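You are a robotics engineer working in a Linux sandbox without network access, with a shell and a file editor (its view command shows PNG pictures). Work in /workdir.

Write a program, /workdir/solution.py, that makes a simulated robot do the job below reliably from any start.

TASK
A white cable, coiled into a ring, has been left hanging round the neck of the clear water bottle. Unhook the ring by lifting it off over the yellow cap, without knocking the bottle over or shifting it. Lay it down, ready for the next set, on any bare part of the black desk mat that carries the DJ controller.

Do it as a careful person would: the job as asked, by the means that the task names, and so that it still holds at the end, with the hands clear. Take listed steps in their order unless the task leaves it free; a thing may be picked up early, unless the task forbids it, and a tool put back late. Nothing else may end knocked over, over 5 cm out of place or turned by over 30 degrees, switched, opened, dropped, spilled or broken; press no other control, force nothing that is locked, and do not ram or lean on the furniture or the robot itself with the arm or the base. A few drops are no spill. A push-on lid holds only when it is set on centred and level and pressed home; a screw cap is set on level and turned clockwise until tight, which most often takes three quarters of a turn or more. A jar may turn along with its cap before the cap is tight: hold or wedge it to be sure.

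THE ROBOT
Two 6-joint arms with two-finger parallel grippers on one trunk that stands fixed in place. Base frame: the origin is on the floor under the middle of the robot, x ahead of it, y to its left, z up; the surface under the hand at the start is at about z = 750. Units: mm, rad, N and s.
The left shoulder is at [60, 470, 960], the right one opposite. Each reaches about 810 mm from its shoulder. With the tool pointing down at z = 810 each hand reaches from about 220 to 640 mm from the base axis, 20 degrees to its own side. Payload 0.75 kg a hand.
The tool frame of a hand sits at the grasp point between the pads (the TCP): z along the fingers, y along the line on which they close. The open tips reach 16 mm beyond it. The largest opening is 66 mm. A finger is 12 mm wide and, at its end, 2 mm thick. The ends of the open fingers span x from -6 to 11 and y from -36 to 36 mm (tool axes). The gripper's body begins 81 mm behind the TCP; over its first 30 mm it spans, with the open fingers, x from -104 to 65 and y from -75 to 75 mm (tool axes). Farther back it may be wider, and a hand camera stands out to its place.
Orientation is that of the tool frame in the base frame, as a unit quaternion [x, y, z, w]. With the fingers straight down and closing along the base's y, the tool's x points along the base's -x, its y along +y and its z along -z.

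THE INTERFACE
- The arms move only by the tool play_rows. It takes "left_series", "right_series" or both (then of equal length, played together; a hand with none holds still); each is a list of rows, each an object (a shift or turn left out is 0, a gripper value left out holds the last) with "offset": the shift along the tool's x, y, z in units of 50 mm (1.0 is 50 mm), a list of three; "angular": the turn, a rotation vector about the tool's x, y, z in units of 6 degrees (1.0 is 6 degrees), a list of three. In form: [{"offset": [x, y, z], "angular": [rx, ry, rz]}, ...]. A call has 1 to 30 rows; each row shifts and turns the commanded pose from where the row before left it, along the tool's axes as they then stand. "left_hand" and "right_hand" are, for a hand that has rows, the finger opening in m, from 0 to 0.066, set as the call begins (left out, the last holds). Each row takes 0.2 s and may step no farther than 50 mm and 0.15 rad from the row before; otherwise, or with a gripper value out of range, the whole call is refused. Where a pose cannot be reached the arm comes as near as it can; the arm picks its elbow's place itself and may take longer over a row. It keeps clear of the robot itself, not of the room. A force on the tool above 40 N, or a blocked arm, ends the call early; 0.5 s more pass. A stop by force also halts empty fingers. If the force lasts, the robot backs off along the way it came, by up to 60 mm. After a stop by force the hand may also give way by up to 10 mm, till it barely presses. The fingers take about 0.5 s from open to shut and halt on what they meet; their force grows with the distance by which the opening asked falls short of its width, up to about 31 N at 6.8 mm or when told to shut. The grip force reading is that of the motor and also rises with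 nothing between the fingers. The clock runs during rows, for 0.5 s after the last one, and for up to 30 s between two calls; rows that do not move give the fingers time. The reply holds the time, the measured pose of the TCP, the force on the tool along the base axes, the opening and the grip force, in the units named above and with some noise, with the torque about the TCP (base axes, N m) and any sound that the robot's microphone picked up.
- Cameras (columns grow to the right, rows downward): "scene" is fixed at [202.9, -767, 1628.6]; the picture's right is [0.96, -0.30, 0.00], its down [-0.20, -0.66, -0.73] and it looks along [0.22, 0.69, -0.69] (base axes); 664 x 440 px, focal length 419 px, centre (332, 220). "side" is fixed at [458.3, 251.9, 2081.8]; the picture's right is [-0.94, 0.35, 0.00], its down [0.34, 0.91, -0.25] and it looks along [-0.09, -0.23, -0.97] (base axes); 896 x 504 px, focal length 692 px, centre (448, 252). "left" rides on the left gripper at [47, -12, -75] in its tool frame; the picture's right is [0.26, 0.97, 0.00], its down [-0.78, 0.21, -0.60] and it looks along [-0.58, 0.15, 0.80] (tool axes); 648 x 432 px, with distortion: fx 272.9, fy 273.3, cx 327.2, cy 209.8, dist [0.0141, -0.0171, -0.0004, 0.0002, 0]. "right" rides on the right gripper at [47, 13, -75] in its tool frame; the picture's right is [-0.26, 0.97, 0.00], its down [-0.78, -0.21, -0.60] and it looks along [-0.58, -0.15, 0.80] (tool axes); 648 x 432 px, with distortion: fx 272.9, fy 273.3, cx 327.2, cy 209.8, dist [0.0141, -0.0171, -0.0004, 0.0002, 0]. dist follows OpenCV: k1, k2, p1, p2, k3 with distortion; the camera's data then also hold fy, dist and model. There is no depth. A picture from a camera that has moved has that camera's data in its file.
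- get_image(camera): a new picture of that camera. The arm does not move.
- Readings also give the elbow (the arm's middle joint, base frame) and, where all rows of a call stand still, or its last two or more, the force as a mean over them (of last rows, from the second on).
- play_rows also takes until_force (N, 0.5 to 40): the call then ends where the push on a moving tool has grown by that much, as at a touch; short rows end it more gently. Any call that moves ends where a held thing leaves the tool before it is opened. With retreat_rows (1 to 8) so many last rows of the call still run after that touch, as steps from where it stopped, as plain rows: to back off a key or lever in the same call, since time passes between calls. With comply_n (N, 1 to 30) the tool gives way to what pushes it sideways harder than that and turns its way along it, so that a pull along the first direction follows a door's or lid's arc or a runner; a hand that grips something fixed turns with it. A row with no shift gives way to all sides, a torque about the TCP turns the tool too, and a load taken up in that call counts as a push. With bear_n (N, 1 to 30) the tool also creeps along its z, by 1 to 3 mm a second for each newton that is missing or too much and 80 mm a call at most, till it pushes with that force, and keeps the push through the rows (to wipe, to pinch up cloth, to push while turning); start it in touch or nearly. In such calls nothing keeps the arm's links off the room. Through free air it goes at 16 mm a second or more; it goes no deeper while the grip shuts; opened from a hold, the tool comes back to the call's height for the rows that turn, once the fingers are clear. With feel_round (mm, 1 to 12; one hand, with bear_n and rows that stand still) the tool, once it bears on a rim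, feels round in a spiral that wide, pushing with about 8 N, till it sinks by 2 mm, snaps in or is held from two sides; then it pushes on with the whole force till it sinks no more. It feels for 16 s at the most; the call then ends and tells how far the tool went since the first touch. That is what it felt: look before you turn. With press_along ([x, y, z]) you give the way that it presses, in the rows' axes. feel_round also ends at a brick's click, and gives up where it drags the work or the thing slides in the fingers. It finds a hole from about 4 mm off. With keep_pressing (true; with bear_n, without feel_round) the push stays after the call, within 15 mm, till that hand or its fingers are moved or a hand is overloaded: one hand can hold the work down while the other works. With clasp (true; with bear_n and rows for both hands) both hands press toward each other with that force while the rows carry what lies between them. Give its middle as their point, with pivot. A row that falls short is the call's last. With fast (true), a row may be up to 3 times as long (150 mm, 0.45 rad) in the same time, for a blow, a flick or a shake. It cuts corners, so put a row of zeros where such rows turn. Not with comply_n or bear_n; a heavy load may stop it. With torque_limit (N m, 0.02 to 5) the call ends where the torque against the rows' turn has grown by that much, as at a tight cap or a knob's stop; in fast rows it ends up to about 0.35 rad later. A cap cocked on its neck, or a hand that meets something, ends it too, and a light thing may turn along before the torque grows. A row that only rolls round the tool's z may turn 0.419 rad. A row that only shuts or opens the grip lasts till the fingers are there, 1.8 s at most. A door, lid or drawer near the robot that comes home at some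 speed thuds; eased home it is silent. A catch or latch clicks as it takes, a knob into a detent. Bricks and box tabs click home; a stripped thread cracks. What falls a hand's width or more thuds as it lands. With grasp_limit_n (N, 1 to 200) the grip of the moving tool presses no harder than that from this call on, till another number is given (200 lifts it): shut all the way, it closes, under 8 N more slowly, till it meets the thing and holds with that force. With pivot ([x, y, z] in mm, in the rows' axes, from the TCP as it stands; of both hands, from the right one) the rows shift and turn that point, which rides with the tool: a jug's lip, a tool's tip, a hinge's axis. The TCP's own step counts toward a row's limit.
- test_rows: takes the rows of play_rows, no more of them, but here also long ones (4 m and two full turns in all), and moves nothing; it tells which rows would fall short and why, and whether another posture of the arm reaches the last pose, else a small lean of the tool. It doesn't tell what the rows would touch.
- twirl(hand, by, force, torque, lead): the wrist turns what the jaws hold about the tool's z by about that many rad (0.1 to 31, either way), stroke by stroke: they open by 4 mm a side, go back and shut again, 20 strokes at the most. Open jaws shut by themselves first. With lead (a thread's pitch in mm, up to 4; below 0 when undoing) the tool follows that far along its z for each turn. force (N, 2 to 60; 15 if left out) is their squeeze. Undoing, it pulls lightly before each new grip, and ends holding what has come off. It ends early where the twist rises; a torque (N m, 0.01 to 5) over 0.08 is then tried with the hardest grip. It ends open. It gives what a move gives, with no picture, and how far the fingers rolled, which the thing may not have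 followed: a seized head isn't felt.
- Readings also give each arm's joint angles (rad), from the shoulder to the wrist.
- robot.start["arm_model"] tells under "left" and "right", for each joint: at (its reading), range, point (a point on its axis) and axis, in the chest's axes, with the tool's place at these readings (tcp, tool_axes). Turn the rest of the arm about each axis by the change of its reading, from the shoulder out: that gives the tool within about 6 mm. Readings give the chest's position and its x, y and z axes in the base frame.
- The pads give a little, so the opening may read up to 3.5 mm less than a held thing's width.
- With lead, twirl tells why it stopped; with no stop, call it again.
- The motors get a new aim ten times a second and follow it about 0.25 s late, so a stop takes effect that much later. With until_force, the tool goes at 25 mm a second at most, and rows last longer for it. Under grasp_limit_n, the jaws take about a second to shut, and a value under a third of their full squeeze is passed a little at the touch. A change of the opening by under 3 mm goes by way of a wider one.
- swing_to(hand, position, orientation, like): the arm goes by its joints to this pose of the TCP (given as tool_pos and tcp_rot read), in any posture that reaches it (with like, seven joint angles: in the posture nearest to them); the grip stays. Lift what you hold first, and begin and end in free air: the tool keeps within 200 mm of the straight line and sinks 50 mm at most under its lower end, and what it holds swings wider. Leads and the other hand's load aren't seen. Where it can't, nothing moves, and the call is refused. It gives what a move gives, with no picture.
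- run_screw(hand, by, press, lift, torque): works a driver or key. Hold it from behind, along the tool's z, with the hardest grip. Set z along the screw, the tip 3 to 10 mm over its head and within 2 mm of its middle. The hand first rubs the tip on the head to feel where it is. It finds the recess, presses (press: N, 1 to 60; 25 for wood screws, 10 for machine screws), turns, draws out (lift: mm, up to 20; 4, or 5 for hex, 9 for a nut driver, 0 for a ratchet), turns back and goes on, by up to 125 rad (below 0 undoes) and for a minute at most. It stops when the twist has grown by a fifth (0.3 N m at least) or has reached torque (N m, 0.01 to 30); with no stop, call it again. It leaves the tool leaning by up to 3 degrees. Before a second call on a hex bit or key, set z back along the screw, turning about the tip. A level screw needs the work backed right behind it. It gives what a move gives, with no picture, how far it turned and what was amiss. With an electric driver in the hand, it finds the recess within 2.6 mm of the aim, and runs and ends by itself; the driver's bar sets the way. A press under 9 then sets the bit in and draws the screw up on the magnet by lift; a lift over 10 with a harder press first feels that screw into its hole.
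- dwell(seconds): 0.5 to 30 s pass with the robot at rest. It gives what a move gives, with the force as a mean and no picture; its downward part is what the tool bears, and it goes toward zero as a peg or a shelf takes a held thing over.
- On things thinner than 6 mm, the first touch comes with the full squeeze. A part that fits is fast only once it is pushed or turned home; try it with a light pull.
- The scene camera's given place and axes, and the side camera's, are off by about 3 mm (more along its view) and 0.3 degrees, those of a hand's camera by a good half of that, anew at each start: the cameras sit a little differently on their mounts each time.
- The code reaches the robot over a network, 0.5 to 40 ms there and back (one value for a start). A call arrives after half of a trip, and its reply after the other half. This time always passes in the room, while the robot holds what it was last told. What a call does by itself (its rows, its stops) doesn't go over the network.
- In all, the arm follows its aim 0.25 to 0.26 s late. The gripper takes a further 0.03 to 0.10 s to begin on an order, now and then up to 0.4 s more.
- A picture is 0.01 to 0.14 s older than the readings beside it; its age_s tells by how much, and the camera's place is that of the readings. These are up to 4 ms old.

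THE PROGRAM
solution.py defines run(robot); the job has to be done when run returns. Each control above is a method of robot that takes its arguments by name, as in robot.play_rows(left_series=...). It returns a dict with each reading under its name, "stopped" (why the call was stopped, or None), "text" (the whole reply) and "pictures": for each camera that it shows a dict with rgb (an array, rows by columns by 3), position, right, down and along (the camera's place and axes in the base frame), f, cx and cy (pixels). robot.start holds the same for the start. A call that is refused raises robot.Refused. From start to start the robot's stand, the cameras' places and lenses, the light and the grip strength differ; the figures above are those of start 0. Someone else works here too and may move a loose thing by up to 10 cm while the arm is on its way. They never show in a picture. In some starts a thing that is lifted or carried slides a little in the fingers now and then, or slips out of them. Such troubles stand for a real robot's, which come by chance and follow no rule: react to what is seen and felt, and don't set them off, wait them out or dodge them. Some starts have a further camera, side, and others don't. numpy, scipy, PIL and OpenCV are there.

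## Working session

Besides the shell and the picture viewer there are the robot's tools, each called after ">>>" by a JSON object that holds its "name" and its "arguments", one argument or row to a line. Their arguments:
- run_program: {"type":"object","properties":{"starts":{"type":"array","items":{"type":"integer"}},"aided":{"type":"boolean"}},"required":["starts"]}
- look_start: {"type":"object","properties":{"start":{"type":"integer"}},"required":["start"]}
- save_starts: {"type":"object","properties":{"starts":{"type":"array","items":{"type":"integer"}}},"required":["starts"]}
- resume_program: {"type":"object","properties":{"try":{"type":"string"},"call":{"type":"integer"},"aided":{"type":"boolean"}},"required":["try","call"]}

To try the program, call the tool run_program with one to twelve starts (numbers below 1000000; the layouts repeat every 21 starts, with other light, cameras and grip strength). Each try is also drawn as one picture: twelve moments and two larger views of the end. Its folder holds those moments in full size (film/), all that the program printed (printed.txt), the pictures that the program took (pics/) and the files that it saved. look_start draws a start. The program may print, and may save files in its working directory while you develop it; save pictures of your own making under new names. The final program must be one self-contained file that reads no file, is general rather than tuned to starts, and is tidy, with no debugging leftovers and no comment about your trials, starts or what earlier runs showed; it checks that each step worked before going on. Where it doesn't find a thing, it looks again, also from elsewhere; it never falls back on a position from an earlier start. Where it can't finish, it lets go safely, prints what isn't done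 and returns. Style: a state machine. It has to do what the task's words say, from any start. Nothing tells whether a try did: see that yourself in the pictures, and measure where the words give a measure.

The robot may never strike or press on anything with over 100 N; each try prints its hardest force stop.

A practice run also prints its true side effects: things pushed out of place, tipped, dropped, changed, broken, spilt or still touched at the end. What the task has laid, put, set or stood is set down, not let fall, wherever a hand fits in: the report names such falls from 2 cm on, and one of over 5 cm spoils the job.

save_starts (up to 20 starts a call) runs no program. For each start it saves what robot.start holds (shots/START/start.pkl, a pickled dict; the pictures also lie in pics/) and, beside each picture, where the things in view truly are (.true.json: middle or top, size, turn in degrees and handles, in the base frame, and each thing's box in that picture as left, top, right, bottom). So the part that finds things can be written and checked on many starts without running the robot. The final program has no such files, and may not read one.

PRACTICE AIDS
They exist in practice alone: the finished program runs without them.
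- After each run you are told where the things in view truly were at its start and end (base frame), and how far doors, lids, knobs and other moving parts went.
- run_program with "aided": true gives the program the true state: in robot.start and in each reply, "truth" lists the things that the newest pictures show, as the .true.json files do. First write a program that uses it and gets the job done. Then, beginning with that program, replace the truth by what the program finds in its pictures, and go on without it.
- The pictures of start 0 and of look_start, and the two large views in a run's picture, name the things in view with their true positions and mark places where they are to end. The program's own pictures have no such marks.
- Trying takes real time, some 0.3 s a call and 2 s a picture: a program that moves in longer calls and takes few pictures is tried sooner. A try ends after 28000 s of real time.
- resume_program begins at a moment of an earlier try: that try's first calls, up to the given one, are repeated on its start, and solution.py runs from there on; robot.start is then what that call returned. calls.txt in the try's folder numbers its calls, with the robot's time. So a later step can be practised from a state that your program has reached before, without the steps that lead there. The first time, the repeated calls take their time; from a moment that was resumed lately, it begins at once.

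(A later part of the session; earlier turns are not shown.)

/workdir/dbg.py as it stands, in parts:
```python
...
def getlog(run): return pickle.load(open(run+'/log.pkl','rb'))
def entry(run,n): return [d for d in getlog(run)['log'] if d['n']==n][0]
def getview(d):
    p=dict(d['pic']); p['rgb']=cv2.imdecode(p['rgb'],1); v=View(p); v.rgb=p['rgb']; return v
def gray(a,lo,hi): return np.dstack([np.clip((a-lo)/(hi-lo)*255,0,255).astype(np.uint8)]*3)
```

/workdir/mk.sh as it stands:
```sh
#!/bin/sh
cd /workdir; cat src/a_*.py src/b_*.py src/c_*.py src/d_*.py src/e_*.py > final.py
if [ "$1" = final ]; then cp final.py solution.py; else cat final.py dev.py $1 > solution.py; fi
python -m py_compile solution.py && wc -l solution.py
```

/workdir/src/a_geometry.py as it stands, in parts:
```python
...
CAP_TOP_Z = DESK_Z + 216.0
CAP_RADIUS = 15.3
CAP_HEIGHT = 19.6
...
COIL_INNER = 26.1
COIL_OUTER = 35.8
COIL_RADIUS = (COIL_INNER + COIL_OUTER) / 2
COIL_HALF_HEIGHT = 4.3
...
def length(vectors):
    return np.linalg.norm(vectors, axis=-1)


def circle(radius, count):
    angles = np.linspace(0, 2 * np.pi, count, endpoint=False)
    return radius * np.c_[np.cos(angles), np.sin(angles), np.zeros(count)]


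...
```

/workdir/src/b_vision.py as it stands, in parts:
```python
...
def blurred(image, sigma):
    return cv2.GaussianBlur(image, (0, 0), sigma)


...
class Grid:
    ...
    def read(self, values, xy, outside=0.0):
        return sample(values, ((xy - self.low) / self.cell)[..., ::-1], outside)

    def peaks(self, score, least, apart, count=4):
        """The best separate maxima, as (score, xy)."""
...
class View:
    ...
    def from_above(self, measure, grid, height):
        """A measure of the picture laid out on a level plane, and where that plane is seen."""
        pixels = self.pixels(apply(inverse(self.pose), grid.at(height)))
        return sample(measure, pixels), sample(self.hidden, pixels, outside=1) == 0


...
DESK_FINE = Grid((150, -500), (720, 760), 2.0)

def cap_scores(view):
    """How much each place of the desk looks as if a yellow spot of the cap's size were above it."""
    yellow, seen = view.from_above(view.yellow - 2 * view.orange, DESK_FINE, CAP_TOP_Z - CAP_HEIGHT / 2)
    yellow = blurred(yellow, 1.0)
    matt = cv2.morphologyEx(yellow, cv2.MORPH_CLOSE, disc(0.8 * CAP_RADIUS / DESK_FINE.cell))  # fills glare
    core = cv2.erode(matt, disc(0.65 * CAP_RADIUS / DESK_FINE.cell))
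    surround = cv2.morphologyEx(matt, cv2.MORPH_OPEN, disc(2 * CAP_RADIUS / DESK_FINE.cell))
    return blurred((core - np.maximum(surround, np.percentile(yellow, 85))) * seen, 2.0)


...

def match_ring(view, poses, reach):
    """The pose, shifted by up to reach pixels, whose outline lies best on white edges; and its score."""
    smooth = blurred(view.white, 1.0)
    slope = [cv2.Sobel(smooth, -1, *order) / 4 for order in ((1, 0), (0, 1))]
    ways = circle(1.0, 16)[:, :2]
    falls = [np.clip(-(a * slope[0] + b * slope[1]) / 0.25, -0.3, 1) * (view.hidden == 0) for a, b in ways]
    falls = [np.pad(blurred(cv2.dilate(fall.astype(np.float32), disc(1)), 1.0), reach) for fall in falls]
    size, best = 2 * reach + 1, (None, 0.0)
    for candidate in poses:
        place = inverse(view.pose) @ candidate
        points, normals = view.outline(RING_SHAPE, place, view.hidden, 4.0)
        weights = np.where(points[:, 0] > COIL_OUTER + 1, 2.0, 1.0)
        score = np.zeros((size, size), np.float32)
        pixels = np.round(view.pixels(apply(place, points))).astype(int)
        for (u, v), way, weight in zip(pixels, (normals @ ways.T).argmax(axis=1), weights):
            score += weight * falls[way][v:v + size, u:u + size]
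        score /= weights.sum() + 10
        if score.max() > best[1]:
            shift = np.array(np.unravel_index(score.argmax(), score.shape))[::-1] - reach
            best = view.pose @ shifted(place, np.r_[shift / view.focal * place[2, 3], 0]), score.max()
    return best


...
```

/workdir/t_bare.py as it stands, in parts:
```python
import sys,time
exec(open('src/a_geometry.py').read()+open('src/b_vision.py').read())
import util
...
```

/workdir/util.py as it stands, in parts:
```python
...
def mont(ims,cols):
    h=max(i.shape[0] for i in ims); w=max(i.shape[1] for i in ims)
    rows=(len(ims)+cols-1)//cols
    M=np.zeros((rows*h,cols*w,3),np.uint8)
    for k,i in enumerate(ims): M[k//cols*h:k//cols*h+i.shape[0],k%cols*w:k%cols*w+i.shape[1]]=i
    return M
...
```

```bash
cd /workdir; cat src/e_job.py; cat dev.py; cat film.py dbg.py
```

```text
# ---------------------------------------------------------------- the job

class State(Enum):
    SURVEY = auto()
    FIND_BOTTLE = auto()
    FIND_RING = auto()
    APPROACH = auto()
    GRASP = auto()
    LIFT = auto()
    CARRY = auto()
    LAY = auto()
    RELEASE = auto()
    VERIFY = auto()
    RECOVER = auto()
    GIVE_UP = auto()
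    DONE = auto()


class Job:
    """Each state is a method of the same name that gives the next state."""
    MOST_SETBACKS = 8

    def __init__(self, robot):
        self.robot = robot
        self.arm, self.other_arm = Arm(robot, "left"), Arm(robot, "right")
        self.fixed_cameras = [name for name in robot.start["pictures"] if name not in ("left", "right")]
        self.tracker = None
        self.views = []
        self.map_mat = self.margins = None
        self.grip = self.spot = None
        self.hanging = True
        self.setbacks = 0

    def run(self):
        state = State.SURVEY
        while state is not State.DONE:
            try:
                state = getattr(self, state.name.lower())()
            except (Interrupted, self.robot.Refused) as trouble:
                print(f"{state.name}: {trouble}")
                self.setbacks += 1
                if state is State.GIVE_UP:
                    return
                state = State.RECOVER if self.setbacks <= self.MOST_SETBACKS else State.GIVE_UP

    # ---- seeing

    def picture(self, camera):
        return View(self.robot.get_image(camera=camera)["pictures"][camera])

    def hand_view(self):
        view = self.picture("left")
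        self.tracker.adopt(view, self.arm.opening)
        return view

    def look(self):
        """Follow the ring into a new picture of the hand camera."""
        view, tracker = self.hand_view(), self.tracker
        ring, score = match_ring(view, [tracker.ring_pose], 24)
        if score < RING_MATCH:
            raise Interrupted("the ring is not where it was")
        found = tracker.update(view, ring)
        if found["ring"] < RING_FIT:
            raise Interrupted("the ring is not seen clearly")
        return view, found

    def lock_on(self, view, poses, start_tracking):
        """Start to follow the ring at the best of some poses; poses(side) lists them for either side up."""
        best, best_fit = None, RING_FIT
        for side in (1, -1):
            ring, score = match_ring(view, poses(side), 18)
            if score > RING_MATCH:
                tracker = copy.deepcopy(self.tracker)
                start_tracking(tracker, ring, side)
                fit = tracker.update(copy.copy(view), ring).get("ring", 0)
                if fit > best_fit:
                    best, best_fit = tracker, fit
        if best is not None:
            self.tracker = best
        return best is not None

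    # ---- moving

    def move(self, poses, pace=FINE_PACE, learn=True):
        try:
            self.arm.follow([self.tracker.as_read(tool) for tool in poses], pace, learn)
        finally:
            self.tracker.moved(self.arm.pose)
        if self.tracker.held and abs(self.arm.opening - self.grip.width) > 6:
            raise Interrupted("the ring has left the fingers")

    def room(self, tool, opening=None):
        """Clearance between the bottle and the hand with what it holds."""
        if self.tracker.cap is None:
            return np.inf
        bottle = bottle_points(self.tracker.cap)
        room = clearance(bottle, tool, hand_boxes(opening or self.arm.opening))
        return min(room, clearance(bottle, tool @ self.tracker.ring, [RING_BOX])) if self.tracker.held else room

    def travel(self, goal, margin=25.0):
        """Go to a pose, as high over the direct way as it takes to keep clear of the bottle."""
        tracker, arm = self.tracker, self.arm
        end = arm.solve(tracker.as_read(goal), arm.angles)
        step = step_between(tracker.hand, goal)
        count = int(max(length(step[:3]) / 25, np.abs(end - arm.angles).max() / 0.2)) + 2
        poses = [nudged(arm.forward(angles)[0], tracker.error) for angles in np.linspace(arm.angles, end, count)]
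        margin = min(margin, self.room(poses[0]), self.room(goal)) - 1
        heights = np.array([tool[2, 3] + next(up for up in range(0, 400, 5) if self.room(shifted(tool, up * Z)) >= margin)
                            for tool in poses])
        raised = heights > [tool[2, 3] for tool in poses]
        heights = np.maximum.reduce([heights, np.r_[heights[1:] * raised[1:], 0], np.r_[0, heights[:-1] * raised[:-1]]])
        heights = np.minimum(np.maximum.accumulate(heights), np.maximum.accumulate(heights[::-1])[::-1])
        self.move([shifted(tool, (height - tool[2, 3]) * Z) for tool, height in zip(poses, heights)] + [goal], 28)

    def overhead(self, point, height):
        """A pose from which the hand camera looks down on a point, leaning as far as the reach asks."""
        tool = pose(point + np.array([35, 0, height]), turn(-15 * DEG * Y) @ turn(np.pi * Z) @ FINGERS_DOWN)
        inward = (self.arm.shoulder - tool[:3, 3]) * (1, 1, 0)
        inward /= length(inward)
        for _ in range(12):
            if self.arm.stretch(tool) > LONGEST_STRETCH - 25:
                tool = nudged(tool, np.r_[8 * inward, 3 * DEG * np.cross(Z, inward)])
        return tool

    def parked(self, arm):
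        return pose(PARKING * (1, np.sign(arm.shoulder[1]), 1), FINGERS_DOWN)

    def servo(self, goal, distance, angle, tries):
        """Correct the hand's pose by what the camera sees, till it is close to goal()."""
        for _ in range(tries):
            self.move([goal()])
            self.look()
            miss = step_between(self.tracker.hand, goal())
            if length(miss[:3]) < distance and length(miss[3:]) < angle:
                break
        return length(miss[:3])

    # ---- the states

    def survey(self):
        """With both arms out of the way, find the mat and its bare parts."""
        self.other_arm.follow([self.parked(self.other_arm)], 35)
        if self.tracker is None:
            self.arm.follow([self.parked(self.arm)], 35)
            view = self.picture("left")
            self.tracker = Tracker(self.arm.pose, view)
            self.tracker.calibrate(view, self.arm.opening)
        else:
            self.travel(self.parked(self.arm))
        self.views = [self.picture(camera) for camera in self.fixed_cameras]
        mat, score = find_mat(self.views)
        if score < MAT_MATCH:
            raise Interrupted("the mat is not found")
        self.map_mat, self.margins = mat, bare_margins(self.views, mat)
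        self.tracker.set_mat(mat)
        return State.FIND_BOTTLE

    def find_bottle(self):
        scores = sum(cap_scores(view).clip(0) for view in self.views)
        for _, place in DESK_FINE.peaks(scores, 0.12, 60):
            for _ in range(3):
                tool = self.overhead(np.r_[place, CAP_TOP_Z], 65)
                if not self.arm.reaches(tool):
                    break
                self.travel(tool)
                view = self.hand_view()
                seen = DESK_FINE.peaks(cap_scores(view), 0.25, 60, count=1)
                if not seen:
                    break
                place, aimed = seen[0][1], place
                if length(place - aimed) < 35:
                    self.tracker.ring = None
                    self.tracker.set_cap(place)
                    if self.tracker.update(view).get("cap", 0) > CAP_FIT:
                        return State.FIND_RING
                    self.tracker.cap = None
        raise Interrupted("the bottle is not found")

    def find_ring(self):
        cap, yaws = self.tracker.cap, np.arange(0, 360, 6) * DEG
        self.hanging = self.lock_on(self.hand_view(), lambda side: [hanging_ring(cap, yaw, side) for yaw in yaws],
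                                    lambda tracker, ring, side: tracker.set_hanging_ring(hanging_ring(cap, heading(ring), side)))
        if self.hanging:
            return State.APPROACH
        raise Interrupted("the ring is not found")

    def approach(self):
        ring = self.tracker.ring
        options = []
        for grasp in grasps(np.sign(ring[2, 2]), self.hanging):
            tool = ring @ grasp.tool
            room = min(self.room(tool @ pose(-back * Z), grasp.opening) for back in (0, 25, 50))
            if room > 10:
                options.append((grasp.cost - min(room, 20) + 0.3 * max(self.arm.stretch(tool) - 560, 0), grasp))
        options.sort(key=lambda option: option[0])
        self.grip = next((grasp for _, grasp in options
                          if self.arm.reaches(self.tracker.as_read(ring @ grasp.tool @ pose(-50 * Z)), 0.1)), None)
        if self.grip is None:
            raise Interrupted("the hand can't get at the ring")

        def poised(back):
            return lambda: self.tracker.ring @ self.grip.tool @ pose(-back * Z)

        self.travel(poised(50)())
        self.arm.grip(self.grip.opening)
        self.look()
        self.servo(poised(25), 4, 3 * DEG, 3)
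        if self.servo(poised(0), 1.3, 1.5 * DEG, 6) > 3.5:
            raise Interrupted("the hand does not settle at the ring")
        return State.GRASP

    def grasp(self):
        self.arm.grip(self.grip.width + 9)
        self.arm.grip(0)
        if abs(self.arm.opening - self.grip.width) > 5:
            raise Interrupted("the fingers have not caught the ring")
        self.tracker.take_ring()
        self.look()
        return State.LIFT

    def lift(self):
        """Raise the ring step by step with the bottle's neck in its middle, and level it on the way."""
        tracker = self.tracker
        for _ in range(20):
            ring = tracker.ring_pose
            if apply(ring, RING_POINTS)[:, 2].min() > tracker.cap[2] + 22:
                return State.CARRY
            free = ring[2, 3] > tracker.cap[2] + HANG_OFFSET[2] + 7
            level = lying_ring(ring[:2, 3], 0, heading(ring), np.sign(ring[2, 2]))
            tilt = step_between(ring, level)[3:]
            tilt *= free * min(1, 3 * DEG / length(tilt))
            centring = (tracker.cap - ring[:3, 3])[:2] * (1.0 if free else 0.4)
            rise = np.clip(20 - 3 * length(centring), 3, 15)
            self.move([nudged(ring, np.r_[centring, rise, tilt]) @ inverse(tracker.ring)], 8)
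            self.look()
        raise Interrupted("the ring does not come off the bottle")

    def laid(self, up=0.0):
        """The hand's pose that holds the ring flat over its spot, its lowest point up above the mat."""
        tool = self.tracker.mat @ self.spot @ inverse(self.tracker.ring)
        tips = np.vstack(finger_shape(self.arm.opening, 0))
        lowest = apply(tool, np.vstack([apply(self.tracker.ring, RING_POINTS), tips]))[:, 2].min()
        return shifted(tool, (MAT_Z + up - lowest) * Z)

    def choose_spot(self):
        """The ring's pose in the mat's frame that has bare mat all round and is easy to reach."""
        tracker = self.tracker
        side, yaw_now = np.sign(tracker.ring_pose[2, 2]), heading(tracker.ring_pose)
        to_world = tracker.mat @ inverse(self.map_mat)
        places = DESK.xy[::2, ::2][self.margins[::2, ::2] > COIL_OUTER]
        options = []
        for change in np.arange(-180, 180, 15) * DEG:
            ring = lying_ring((0, 0), MAT_Z, yaw_now + change, side)
            margins = DESK.read(self.margins, places[:, None] + apply(ring, RING_POINTS)[:, :2]).min(axis=1)
            for place, margin in zip(places[margins > 6], margins[margins > 6]):
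                spot = shifted(ring, np.r_[place, 0])
                tool = to_world @ spot @ inverse(tracker.ring)
                strain = max(self.arm.stretch(tool) - 545, 0)
                options.append((12 * abs(change) + 0.012 * strain ** 2 - min(margin, 26), spot, tool))
        options.sort(key=lambda option: option[0])
        best = (np.inf, None)
        for cost, spot, tool in options:
            if cost >= best[0]:
                break
            room = self.room(tool, self.grip.opening)
            cost += 0.6 * max(55 - room, 0)
            if room > 20 and cost < best[0] and self.arm.reaches(tracker.as_read(shifted(tool, HOVER * Z)), 0.1):
                best = (cost, inverse(self.map_mat) @ spot)
        if best[1] is None:
            raise Interrupted("no bare part of the mat is in reach")
        return best[1]

    def carry(self):
        self.spot = self.choose_spot()
        self.travel(self.laid(HOVER))
        self.look()
        return State.LAY

    def lay(self):
        """Lower the ring till the mat stops the hand."""
        self.servo(lambda: self.laid(30), 5, 3 * DEG, 3)
        self.servo(lambda: self.laid(14), 3, 2 * DEG, 3)
        for up in range(9, -26, -5):
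            goal = self.laid(up)
            self.move([goal], 5, learn=False)
            if self.tracker.hand[2, 3] - goal[2, 3] > 6:
                return State.RELEASE
        raise Interrupted("the mat is not felt")

    def release(self):
        self.tracker.ring, self.tracker.held = self.tracker.ring_pose, False
        self.arm.grip(self.grip.width + 8)
        self.arm.grip(self.grip.opening)
        hand = self.tracker.hand
        self.move([shifted(hand, 20 * Z), shifted(hand, HOVER * Z)])
        return State.VERIFY

    def verify(self):
        laid = self.tracker.ring
        self.tracker.set_lying_ring(lying_ring(laid[:2, 3], MAT_Z, heading(laid), np.sign(laid[2, 2])))
        self.look()
        ring = self.map_mat @ inverse(self.tracker.mat) @ self.tracker.ring
        margin = DESK.read(self.margins, apply(ring, RING_POINTS)[None, :, :2]).min()
        if margin <= 0 or abs(ring[2, 2]) < np.cos(12 * DEG):
            raise Interrupted("the ring does not lie flat on bare mat")
        self.travel(shifted(self.overhead(self.tracker.cap, 70), -100 * X))
        print("The ring lies on the mat.")
        return State.DONE

    def recover(self):
        return State.GIVE_UP

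    def give_up(self):
        print("The job is not done.")
        return State.DONE


def run(robot):
    Job(robot).run()


# ================= development logging (not part of the final program)
import pickle as _pk, traceback as _tb
_LOG=[]; _TXT=[]
def _eul(T): return np.round(Rotation.from_matrix(T[:3,:3]).as_euler('ZYX',degrees=True),1)
def _say(*a): _TXT.append(' '.join(str(x) for x in a))
class _Spy:
    def __init__(s,robot): s._r=robot; s.start=robot.start; s.Refused=robot.Refused; s.n=0; s.last=robot.start; s.truth=None
    def __getattr__(s,name):
        f=getattr(s._r,name)
        def call(**k):
            r=f(**k); s.n+=1
            if r.get('truth'): s.truth=r['truth']
            if name=='get_image':
                p=dict(r['pictures'][k['camera']]); p['rgb']=cv2.imencode('.png',p['rgb'])[1]; _LOG.append(dict(n=s.n,cam=k['camera'],pic=p,read={a:b for a,b in s.last.items() if a not in('pictures','text','truth')},truth=r.get('truth'),state=_S[0]))
            else:
                s.last=r
                if r['stopped'] or 'ound' in r['text'] or 'short' in r['text']: _say('  !!',s.n,name,r['stopped'],'|',[l for l in r['text'].split('\n') if ':' not in l[:22] or 'ound' in l][:4])
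            return r
        return call
_S=['']
def run(robot):
    np.set_printoptions(suppress=True,precision=1,linewidth=250)
    spy=_Spy(robot); job=Job(spy)
    for st in State:
        n=st.name.lower()
        if hasattr(job,n):
            def w(f=getattr(job,n),n=n):
                _S[0]=n; _say('==',n,'call',spy.n,'t',spy.last['time']); return f()
            setattr(job,n,w)
    fo=Arm.follow
    def follow(a,poses,pace,learn=True):
        try: fo(a,poses,pace,learn)
        finally:
            m=step_between(poses[-1],a.pose); F=np.array(spy.last[a.side+'_force'])
            _say('  go',spy.n,poses[-1][:3,3],'miss',m[:3],m[3:]/DEG,'st %d/%d'%(a.stretch(a.pose),max(map(a.stretch,poses))),'F %d'%length(F),'w',a.opening,'sag',np.round(a.sag*1000).astype(int),'fr',np.round(a.friction*1000).astype(int))
    Arm.follow=follow
    up=Tracker.update
    def update(t,view,seen=None):
        f=up(t,view,seen); tr=''
        if spy.truth:
            th={x['name']:x for x in (spy.truth['things'] if isinstance(spy.truth,dict) else spy.truth)}
            c=th.get('coiled cable'); l=th.get('lid'); tr='TRUE %s %s'%(c and (c['centre'],c['yaw'],c['tilt']),l and l['centre'])
        _say('  see',spy.n,{k:round(float(v),2) for k,v in f.items()},'err',t.error[:3],t.error[3:]/DEG,'cap',t.cap,'ring',*((t.ring_pose[:3,3],_eul(t.ring_pose)) if t.ring is not None else ()),*(('inhand',t.ring[:3,3],_eul(t.ring)) if t.held else ()),tr)
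        if _LOG and _LOG[-1]['cam']=='left':
            z=np.zeros(18); _LOG[-1]['dots']=np.vstack([view.pixels(apply(g.place(z),g.trace(g.place(z))[0])) for g in t.figures(view,z).values()])
            _LOG[-1]['tracker']=copy.deepcopy(t.__dict__)
        return f
    Tracker.update=update
    mr=match_ring
    def match(view,poses,reach):
        r=mr(view,poses,reach); _say('  match %.2f of %d'%(r[1],len(poses))); return r
    globals()['match_ring']=match
    ca=Tracker.calibrate
    def calibrate(t,v,o):
        r=ca(t,v,o); _say('  calib',r,t.mount_shift); return r
    Tracker.calibrate=calibrate
    try: job.run()
    except Exception: print(_tb.format_exc()); _say(_tb.format_exc())
    _say('END t',spy.last['time'],'calls',spy.n)
    open('trace.txt','w').write('\n'.join(_TXT)+'\n')
    _pk.dump(dict(log=_LOG,start={k:v for k,v in robot.start.items() if k!='pictures'},margins=job.margins,mat=job.map_mat,spot=job.spot),open('log.pkl','wb'))
# montage of the program's own pictures: film.py RUN [call numbers | state names] 
import sys
from util import *
D=pickle.load(open(sys.argv[1]+'/log.pkl','rb')); sel=sys.argv[2].split(',') if len(sys.argv)>2 else None; ims=[]
for d in D['log']:
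    if sel and str(d['n']) not in sel and d['state'] not in sel: continue
    im=bright(cv2.imdecode(d['pic']['rgb'],1))
    for u in d.get('dots',[]): cv2.circle(im,tuple(np.round(u).astype(int)),0,(0,0,255),-1)
    if im.shape[1]>700: im=cv2.resize(im,(648,365),interpolation=cv2.INTER_AREA)
    cv2.putText(im,'%d %s'%(d['n'],d['state']),(5,25),0,0.8,(0,255,255),2); ims.append(im[:432,:648])
if len(ims)>9: ims=[ims[int(round(i))] for i in np.linspace(0,len(ims)-1,9)]
cv2.imwrite('m.png',mont(ims,3))
from final import *
import pickle,util
np.set_printoptions(suppress=True,precision=2,linewidth=220)
def getlog(run): return pickle.load(open(run+'/log.pkl','rb'))
def entry(run,n): return [d for d in getlog(run)['log'] if d['n']==n][0]
def getview(d):
    p=dict(d['pic']); p['rgb']=cv2.imdecode(p['rgb'],1); v=View(p); v.rgb=p['rgb']; return v
def gray(a,lo,hi): return np.dstack([np.clip((a-lo)/(hi-lo)*255,0,255).astype(np.uint8)]*3)
```

```bash
cd /workdir; cat util.py t_cap.py; ls runs; ls runs/005*; python film.py runs/005_start0; cp m.png m2.png;  python film.py runs/005_start1
```

```text
import cv2,numpy as np,pickle,json,glob
def mont(ims,cols):
    h=max(i.shape[0] for i in ims); w=max(i.shape[1] for i in ims)
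    rows=(len(ims)+cols-1)//cols
    M=np.zeros((rows*h,cols*w,3),np.uint8)
    for k,i in enumerate(ims): M[k//cols*h:k//cols*h+i.shape[0],k%cols*w:k%cols*w+i.shape[1]]=i
    return M
def load(s): return pickle.load(open(f'shots/{s}/start.pkl','rb'))
def truth(s,cam=None):
    th={}
    for f in glob.glob(f'shots/{s}/pics/000_{cam or "*"}.true.json'):
        for t in json.load(open(f))['things']: th[t['name']]=t
    return th
from scipy.spatial.transform import Rotation as Rot
class Cam:
    def __init__(s,c):
        s.p=np.array(c['position'],float); R=np.array([c['right'],c['down'],c['along']],float).T
        u,_,v=np.linalg.svd(R); s.R=u@v
        s.K=np.array([[c['f'],0,c['cx']],[0,c.get('fy',c['f']),c['cy']],[0,0,1.]]); s.d=np.array(c.get('dist',np.zeros(5)),float); s.rgb=c.get('rgb')
    def proj(s,P):
        P=np.asarray(P,float).reshape(-1,3); q=(P-s.p)@s.R
        z=np.maximum(q[:,2],1e-3); x=q[:,0]/z; y=q[:,1]/z; r2=np.minimum(x*x+y*y,3); k1,k2,p1,p2,k3=s.d
        g=1+k1*r2+k2*r2**2+k3*r2**3
        xd=x*g+2*p1*x*y+p2*(r2+2*x*x); yd=y*g+p1*(r2+2*y*y)+2*p2*x*y
        return np.c_[s.K[0,0]*xd+s.K[0,2],s.K[1,1]*yd+s.K[1,2]]
    def ray(s,uv):
        n=cv2.undistortPoints(np.asarray(uv,float).reshape(-1,1,2),s.K,s.d).reshape(-1,2)
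        d=np.c_[n,np.ones(len(n))]@s.R.T
        return d/np.linalg.norm(d,axis=1)[:,None]
    def onz(s,uv,z):
        d=s.ray(uv); return s.p+d*((z-s.p[2])/d[:,2])[:,None]
def circ(c,r,n=48):
    a=np.linspace(0,2*np.pi,n); return np.array(c)+np.c_[r*np.cos(a),r*np.sin(a),0*a]
def poly(im,cam,P,col=(0,255,0),sc=1):
    uv=(cam.proj(P)+0.5)*sc-0.5
    cv2.polylines(im,[np.round(np.clip(uv,-5000,5000)*16).astype(np.int32)],False,col,1,cv2.LINE_AA,4)
def bright(rgb): return np.ascontiguousarray(np.clip(255*(rgb[:,:,::-1]/255.)**0.8*1.15,0,255).astype(np.uint8))
def seg(a,b,n=20): return np.linspace(np.array(a,float),np.array(b,float),n)
import sys,time
from final import *
import util
B={0:(420,200),1:(370,100),2:(370,150)}
for s in range(40):
    st=util.load(s); out=[]
    for n in('scene','side','left','right'):
        v=View(st['pictures'][n]); pk=DESK_FINE.peaks(cap_scores(v),0.05,40)
        out.append(n+' '+' '.join('%.2f(%d)'%(a,length(p-B[s%3])) for a,p in pk[:3]))
    print(s,' | '.join(o.ljust(36) for o in out))
003_start2
004_start2
005_start0
005_start1
runs/005_start0:
calls.txt
film
film.png
log.pkl
pics
printed.txt
solution.py
trace.txt

runs/005_start1:
calls.txt
film
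film.png
log.pkl
pics
printed.txt
solution.py
trace.txt
```

View /workdir/m2.png

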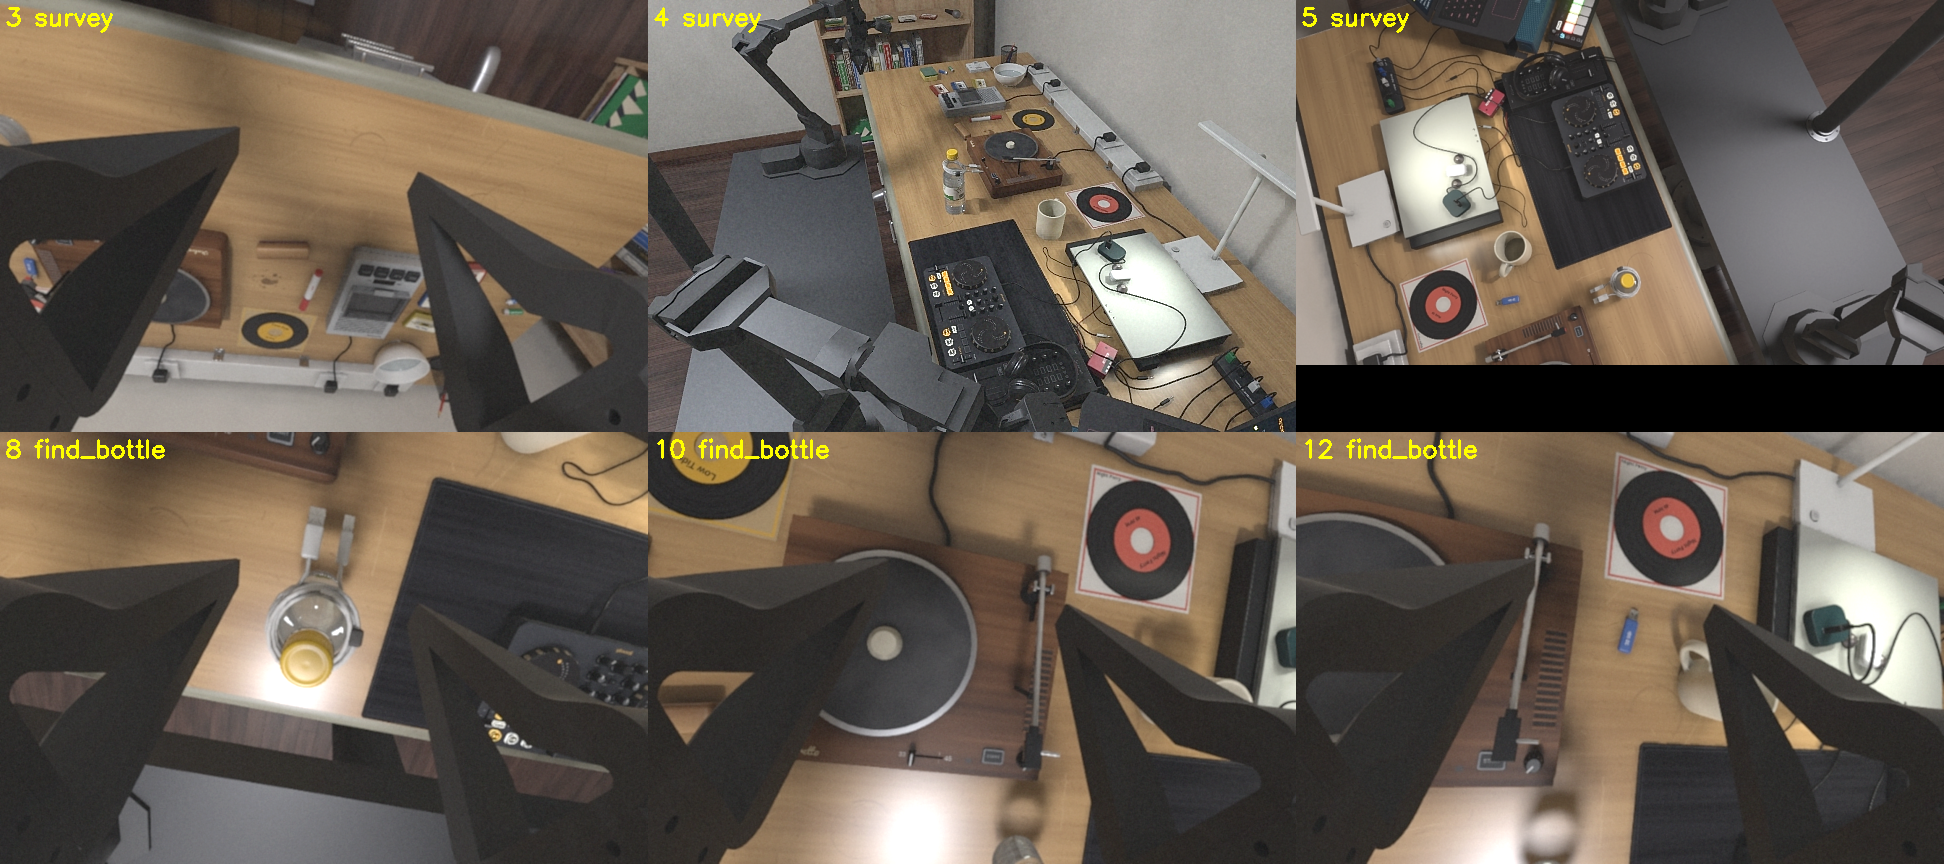

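```bash
cd /workdir; python - <<'E'
import re
s=open('src/b_vision.py').read()
a=s.index('def cap_scores(view):'); b=s.index('def match_ring(')
new='''def beside(image, shift):
    """For each cell of the fine grid, the value that lies this shift away from it."""
    return np.roll(image, np.round(-shift[:2] / DESK_FINE.cell).astype(int), axis=(0, 1))


def cap_scores(view):
    """How much each place of the desk looks as if a yellow disc of the cap's size were above it."""
    yellow, seen = view.from_above(view.yellow - 2 * view.orange, DESK_FINE, CAP_TOP_Z - CAP_HEIGHT / 2)
    yellow = blurred(yellow, 0.7)
    wood = np.percentile(yellow, 85)
    steps = []
    for way in circle(CAP_RADIUS, 16):
        rim = np.maximum.reduce([beside(yellow, part * way) for part in (0.4, 0.6, 0.8, 1.0)])
        around = np.maximum(beside(yellow, 1.7 * way), beside(yellow, 2.2 * way))
        steps.append(rim - np.maximum(around, wood))
    return blurred(np.sort(steps, axis=0)[1:8].mean(axis=0) * seen, 1.5)


def coil_scores(view, floor):
    """How much each place looks like the middle of a white coil that lies at the height floor."""
    white, seen = view.from_above(view.white, DESK_FINE, floor + COIL_HALF_HEIGHT)
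    white = blurred(white, 0.7)
    ridges = []
    for way in circle(1.0, 20):
        sides = np.maximum(beside(white, (COIL_INNER - 6) * way), beside(white, (COIL_OUTER + 6) * way))
        ridge = beside(white, COIL_RADIUS * way) - sides
        ridges.append(np.clip(ridge / 0.3, -0.3, 1) * beside(seen, COIL_RADIUS * way))
    return np.mean(ridges, axis=0)


'''
open('src/b_vision.py','w').write(s[:a]+new+s[b:])
E
./mk.sh; time python t_cap.py; cat > t_cap2.py <<'E'
from dbg import *
import sys,glob
B={0:(420,200),1:(370,100),2:(370,150)}
for run in sys.argv[1:]:
    s=int(run.split('start')[1])
    for d in getlog(run)['log']:
        if d['cam']!='left' or d['state']!='find_bottle': continue
        v=getview(d); pk=DESK_FINE.peaks(cap_scores(v),0.03,40)
        print(run,d['n'],' '.join('%.2f(%d)'%(a,length(p-B[s%3])) for a,p in pk[:3]))
E
python t_cap2.py runs/005*
```

```text
1100 solution.py
0 scene 0.59(2) 0.17(305) 0.14(291)    | side 0.72(2) 0.09(295) 0.07(257)     | left 0.21(508)                       | right                               
1 scene 0.19(12) 0.18(261) 0.07(495)   | side 0.60(2)                         | left 0.87(10)                        | right 0.12(216) 0.12(548) 0.09(258) 
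2 scene 0.57(6) 0.11(604) 0.10(602)    | side 0.77(4)                         | left 0.78(30)                        | right                               
3 scene 0.64(7) 0.11(684) 0.10(508)    | side 0.56(6)                         | left 0.63(10) 0.21(180)              | right                               
4 scene 0.47(4) 0.24(208) 0.13(445)    | side 0.66(10) 0.13(606) 0.09(674)    | left 0.85(4)                         | right 0.11(610) 0.08(283) 0.07(426) 
5 scene 0.83(10) 0.15(148) 0.07(569)   | side 0.61(4)                         | left 0.89(8)                         | right                               
6 scene 0.65(11) 0.16(493) 0.13(218)   | side 0.66(2)                         | left 0.81(11)                        | right                               
7 scene 0.28(17) 0.17(265) 0.06(507)   | side 0.66(2) 0.06(268)               | left 0.63(10) 0.11(229)              | right                               
8 scene 0.48(10) 0.10(556) 0.09(571)   | side 0.66(4) 0.14(632) 0.07(300)     | left 0.87(12)                        | right                               
9 scene 0.46(4) 0.11(489) 0.05(448)    | side 0.59(2)                         | left 0.67(28)                        | right                               
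10 scene 0.69(0) 0.13(241) 0.08(201)    | side 0.57(4) 0.24(444) 0.13(610)     | left 0.85(7) 0.17(217)               | right 0.20(554) 0.14(563) 0.13(242) 
11 scene 0.52(8) 0.09(624)              | side 0.37(4) 0.06(256)               | left 0.35(505)                       | right                               
12 scene 0.60(2) 0.29(226) 0.19(519)    | side 0.60(2)                         | left 0.71(18) 0.19(159)              | right                               
13 scene 0.47(0) 0.12(595) 0.10(590)    | side 0.47(4)                         | left 0.63(10)                        | right 0.43(36)                      
14 scene 0.54(24) 0.10(566) 0.10(529)   | side 0.45(4)                         | left 0.89(10)                        | right                               
15 scene 0.46(17) 0.09(490) 0.07(531)   | side 0.63(2)                         | left 0.79(4)                         | right                               
16 scene 0.48(2) 0.11(561) 0.11(599)    | side 0.62(2) 0.14(613) 0.11(672)     | left 0.72(2)                         | right                               
17 scene 0.39(12) 0.10(487) 0.08(488)   | side 0.70(8) 0.12(593) 0.11(651)     | left 0.87(4)                         | right                               
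18 scene 0.43(17) 0.10(469)             | side 0.67(2)                         | left 0.86(8)                         | right                               
19 scene 0.20(350) 0.13(346) 0.12(470)  | side 0.57(2)                         | left 0.86(16)                        | right 0.21(552) 0.12(559) 0.10(605) 
20 scene 0.46(16) 0.10(485) 0.08(475)   | side 0.29(8)                         | left 0.80(8)                         | right                               
21 scene 0.54(10) 0.30(220) 0.20(321)   | side 0.52(7)                         | left 0.22(505)                       | right                               
22 scene 0.33(19) 0.07(222)             | side 0.68(2)                         | left 0.75(5)                         | right                               
23 scene 0.71(4) 0.13(194) 0.09(633)    | side 0.65(4) 0.17(621) 0.14(658)     | left 0.80(31)                        | right                               
24 scene 0.50(8)                        | side 0.77(2)                         | left 0.28(488)                       | right                               
25 scene 0.34(12) 0.09(513) 0.09(462)   | side 0.63(4) 0.07(277)               | left 0.67(4)                         | right                               
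26 scene 0.66(6) 0.11(210) 0.06(231)    | side 0.65(4) 0.14(615) 0.11(661)     | left 0.88(12)                        | right                               
27 scene 0.42(5) 0.09(514)              | side 0.54(6)                         | left 0.54(11)                        | right                               
28 scene 0.44(11) 0.10(499) 0.09(471)   | side 0.76(4) 0.11(265)               | left 0.81(7)                         | right 0.09(524) 0.08(605) 0.06(359) 
29 scene 0.58(21) 0.15(639) 0.14(585)   | side 0.72(2)                         | left 0.91(10)                        | right                               
30 scene 0.42(8) 0.20(296) 0.09(420)    | side 0.51(4)                         | left 0.62(36)                        | right                               
31 scene 0.51(2) 0.11(597) 0.10(559)    | side 0.41(4)                         | left 0.68(8) 0.22(232) 0.06(384)     | right                               
32 scene 0.44(18) 0.11(58) 0.10(487)    | side 0.70(2) 0.09(271)               | left 0.82(16)                        | right                               
33 scene 0.73(2) 0.19(188) 0.15(450)    | side 0.41(4)                         | left 0.85(10)                        | right                               
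34 scene 0.67(4) 0.25(174) 0.15(582)    | side 0.51(4)                         | left 0.81(12)                        | right 0.20(585) 0.11(273) 0.09(354) 
35 scene 0.50(8) 0.08(409) 0.08(32)     | side 0.80(6) 0.28(433) 0.28(399)     | left 0.89(10)                        | right                               
36 scene 0.48(6) 0.31(214) 0.19(447)    | side 0.51(2)                         | left 0.60(6)                         | right                               
37 scene 0.45(6) 0.11(482) 0.09(510)    | side 0.27(4) 0.10(302)               | left 0.80(4)                         | right 0.07(374) 0.05(334) 0.05(332) 
38 scene 0.43(10) 0.14(480) 0.10(451)   | side 0.41(2) 0.08(663)               | left 0.89(5)                         | right                               
39 scene 0.65(2) 0.08(187) 0.06(300)    | side 0.33(4)                         | left 0.59(12)                        | right                               
runs/005_start0 8 0.15(4)
runs/005_start0 10 0.16(230) 0.16(336) 0.15(381)
runs/005_start0 12 0.22(253) 0.14(302) 0.07(298)
runs/005_start1 8 0.31(8)
real	0m13.017s
user	0m12.464s
sys	0m0.939s
```

```bash
cd /workdir; cat > t.py <<'E'
from dbg import *
ims=[]
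for run in ('runs/005_start0','runs/005_start1'):
    v=getview(entry(run,8)); y=v.yellow-2*v.orange
    ya,seen=v.from_above(y,DESK_FINE,CAP_TOP_Z-10)
    print(np.percentile(ya,[50,70,85,95]),np.percentile(ya[seen],[50,70,85,95]))
    ims+=[v.rgb[:,:,::-1].copy(),gray(y,0,1.2),gray(v.white,2.5,5.5)]
cv2.imwrite('m.png',util.mont(ims,3))
E
python t.py
```

```text
[0.05 0.16 0.36 0.37] [0.03 0.06 0.11 0.35]
[0.09 0.38 0.44 0.44] [0.05 0.08 0.15 0.39]
```

View /workdir/m.png

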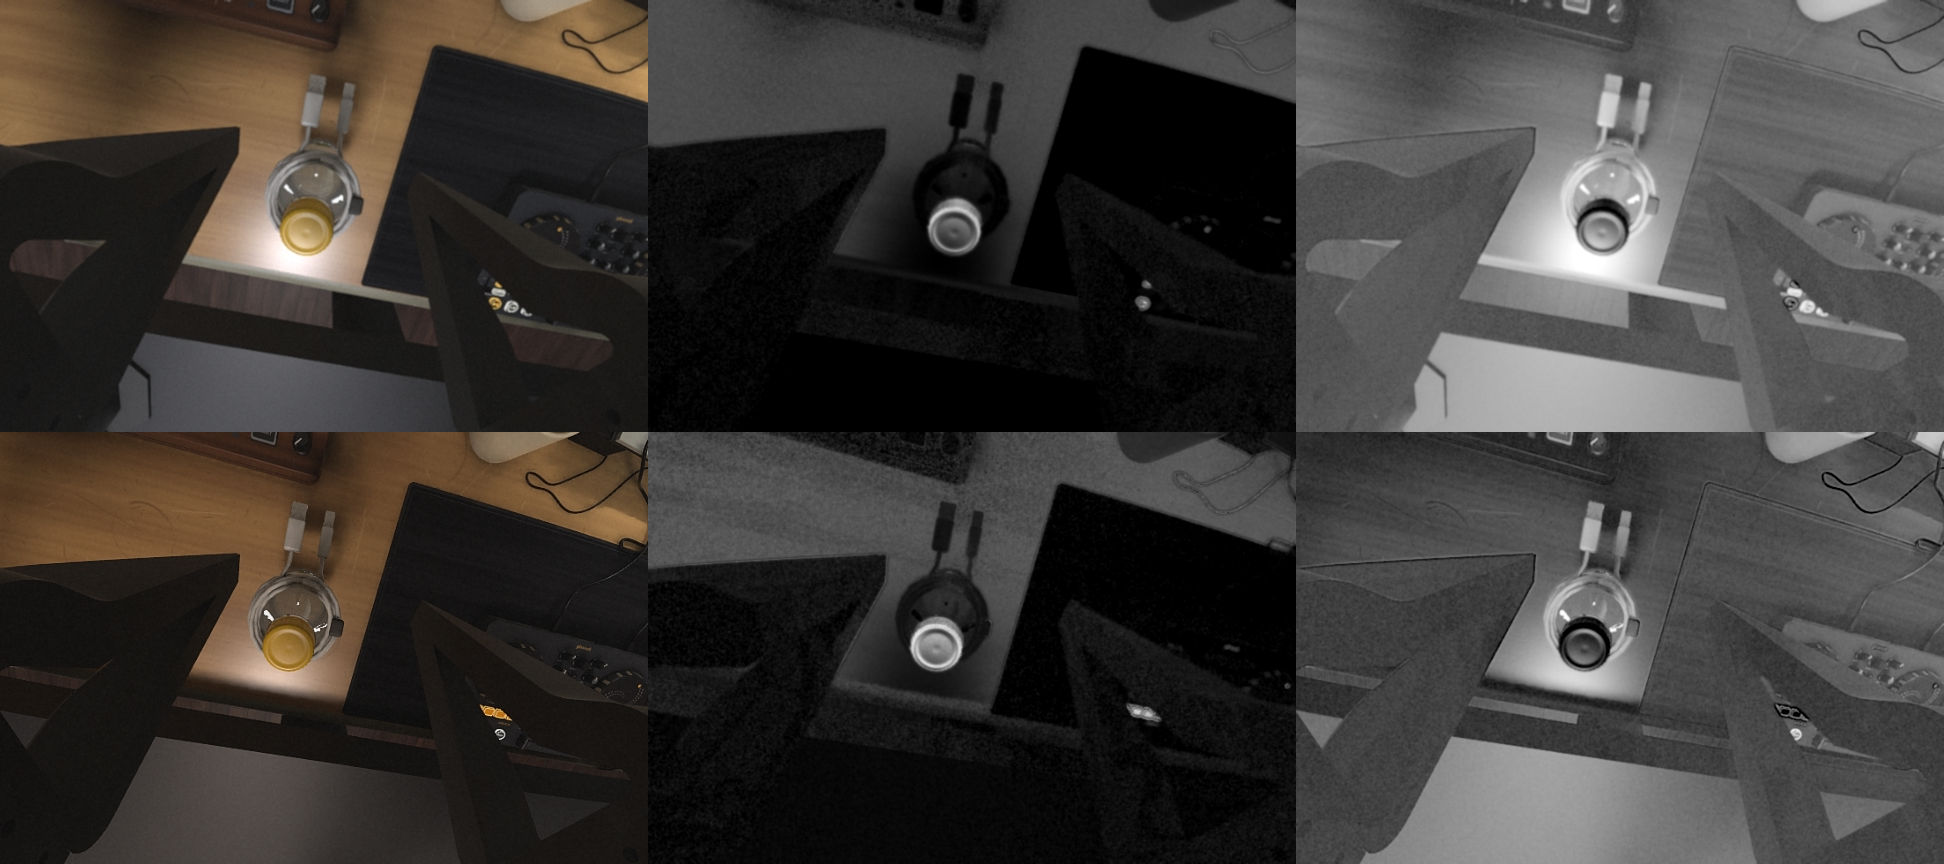

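```bash
cd /workdir; python - <<'E'
s=open('src/b_vision.py').read()
s=s.replace("steps.append(rim - np.maximum(around, wood))","steps.append(rim - around - 0.5 * np.maximum(wood - around, 0))")
open('src/b_vision.py','w').write(s)
s=open('src/e_job.py').read()
s=s.replace("seen = DESK_FINE.peaks(cap_scores(view), 0.25, 60, count=1)","seen = DESK_FINE.peaks(cap_scores(view) * (length(DESK_FINE.xy - place) < 140), 0.15, 60, count=1)")
open('src/e_job.py','w').write(s)
E
./mk.sh; python t_cap.py | cut -c1-80 | head -22; python t_cap2.py runs/005*
```

```text
1100 solution.py
0 scene 0.59(2) 0.22(314) 0.20(476)    | side 0.77(2) 0.24(295) 0.19(255)     | 
1 scene 0.28(263) 0.25(14) 0.16(223)   | side 0.64(2) 0.15(306) 0.06(575)     | 
2 scene 0.58(6) 0.25(402) 0.18(556)    | side 0.81(4) 0.06(649) 0.05(103)     | 
3 scene 0.67(7) 0.18(228) 0.17(506)    | side 0.59(4) 0.07(647) 0.06(450)     | 
4 scene 0.50(4) 0.32(208) 0.16(447)    | side 0.70(10) 0.20(604) 0.12(641)    | 
5 scene 0.92(8) 0.28(148) 0.12(575)    | side 0.69(2) 0.17(334) 0.12(295)     | 
6 scene 0.67(11) 0.21(218) 0.20(493)   | side 0.69(0) 0.13(348) 0.10(309)     | 
7 scene 0.35(17) 0.30(267) 0.13(228)   | side 0.71(2) 0.21(293) 0.15(255)     | 
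8 scene 0.49(10) 0.23(420) 0.19(544)   | side 0.74(4) 0.25(302) 0.19(642)     | 
9 scene 0.46(4) 0.19(462) 0.11(489)    | side 0.67(2) 0.07(667)               | 
10 scene 0.70(0) 0.26(241) 0.17(201)    | side 0.67(4) 0.38(445) 0.18(610)     |
11 scene 0.54(8) 0.19(400) 0.10(621)    | side 0.46(4) 0.20(290) 0.16(250)     |
12 scene 0.61(4) 0.35(226) 0.21(186)    | side 0.64(2) 0.07(649)               |
13 scene 0.49(2) 0.20(550) 0.16(591)    | side 0.57(4) 0.09(300) 0.06(508)     |
14 scene 0.54(24) 0.21(426) 0.18(525)   | side 0.55(4) 0.08(300) 0.06(521)     |
15 scene 0.48(16) 0.24(492) 0.18(452)   | side 0.69(4) 0.20(323) 0.07(550)     |
16 scene 0.48(2) 0.24(448) 0.20(549)    | side 0.65(0) 0.20(612) 0.13(670)     |
17 scene 0.41(2) 0.21(462) 0.19(484)    | side 0.77(8) 0.18(592) 0.17(372)     |
18 scene 0.44(17) 0.17(476) 0.10(469)   | side 0.72(2) 0.19(337) 0.14(297)     |
19 scene 0.26(353) 0.24(345) 0.23(495)  | side 0.65(2) 0.08(304)               |
20 scene 0.49(17) 0.20(480) 0.16(468)   | side 0.38(8) 0.08(435) 0.06(552)     |
21 scene 0.56(10) 0.35(220) 0.25(321)   | side 0.59(5) 0.13(315) 0.09(274)     |
runs/005_start0 8 0.28(4) 0.03(151)
runs/005_start0 10 0.18(230) 0.18(336) 0.16(381)
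runs/005_start0 12 0.24(253) 0.15(302) 0.09(221)
runs/005_start1 8 0.43(8)
```

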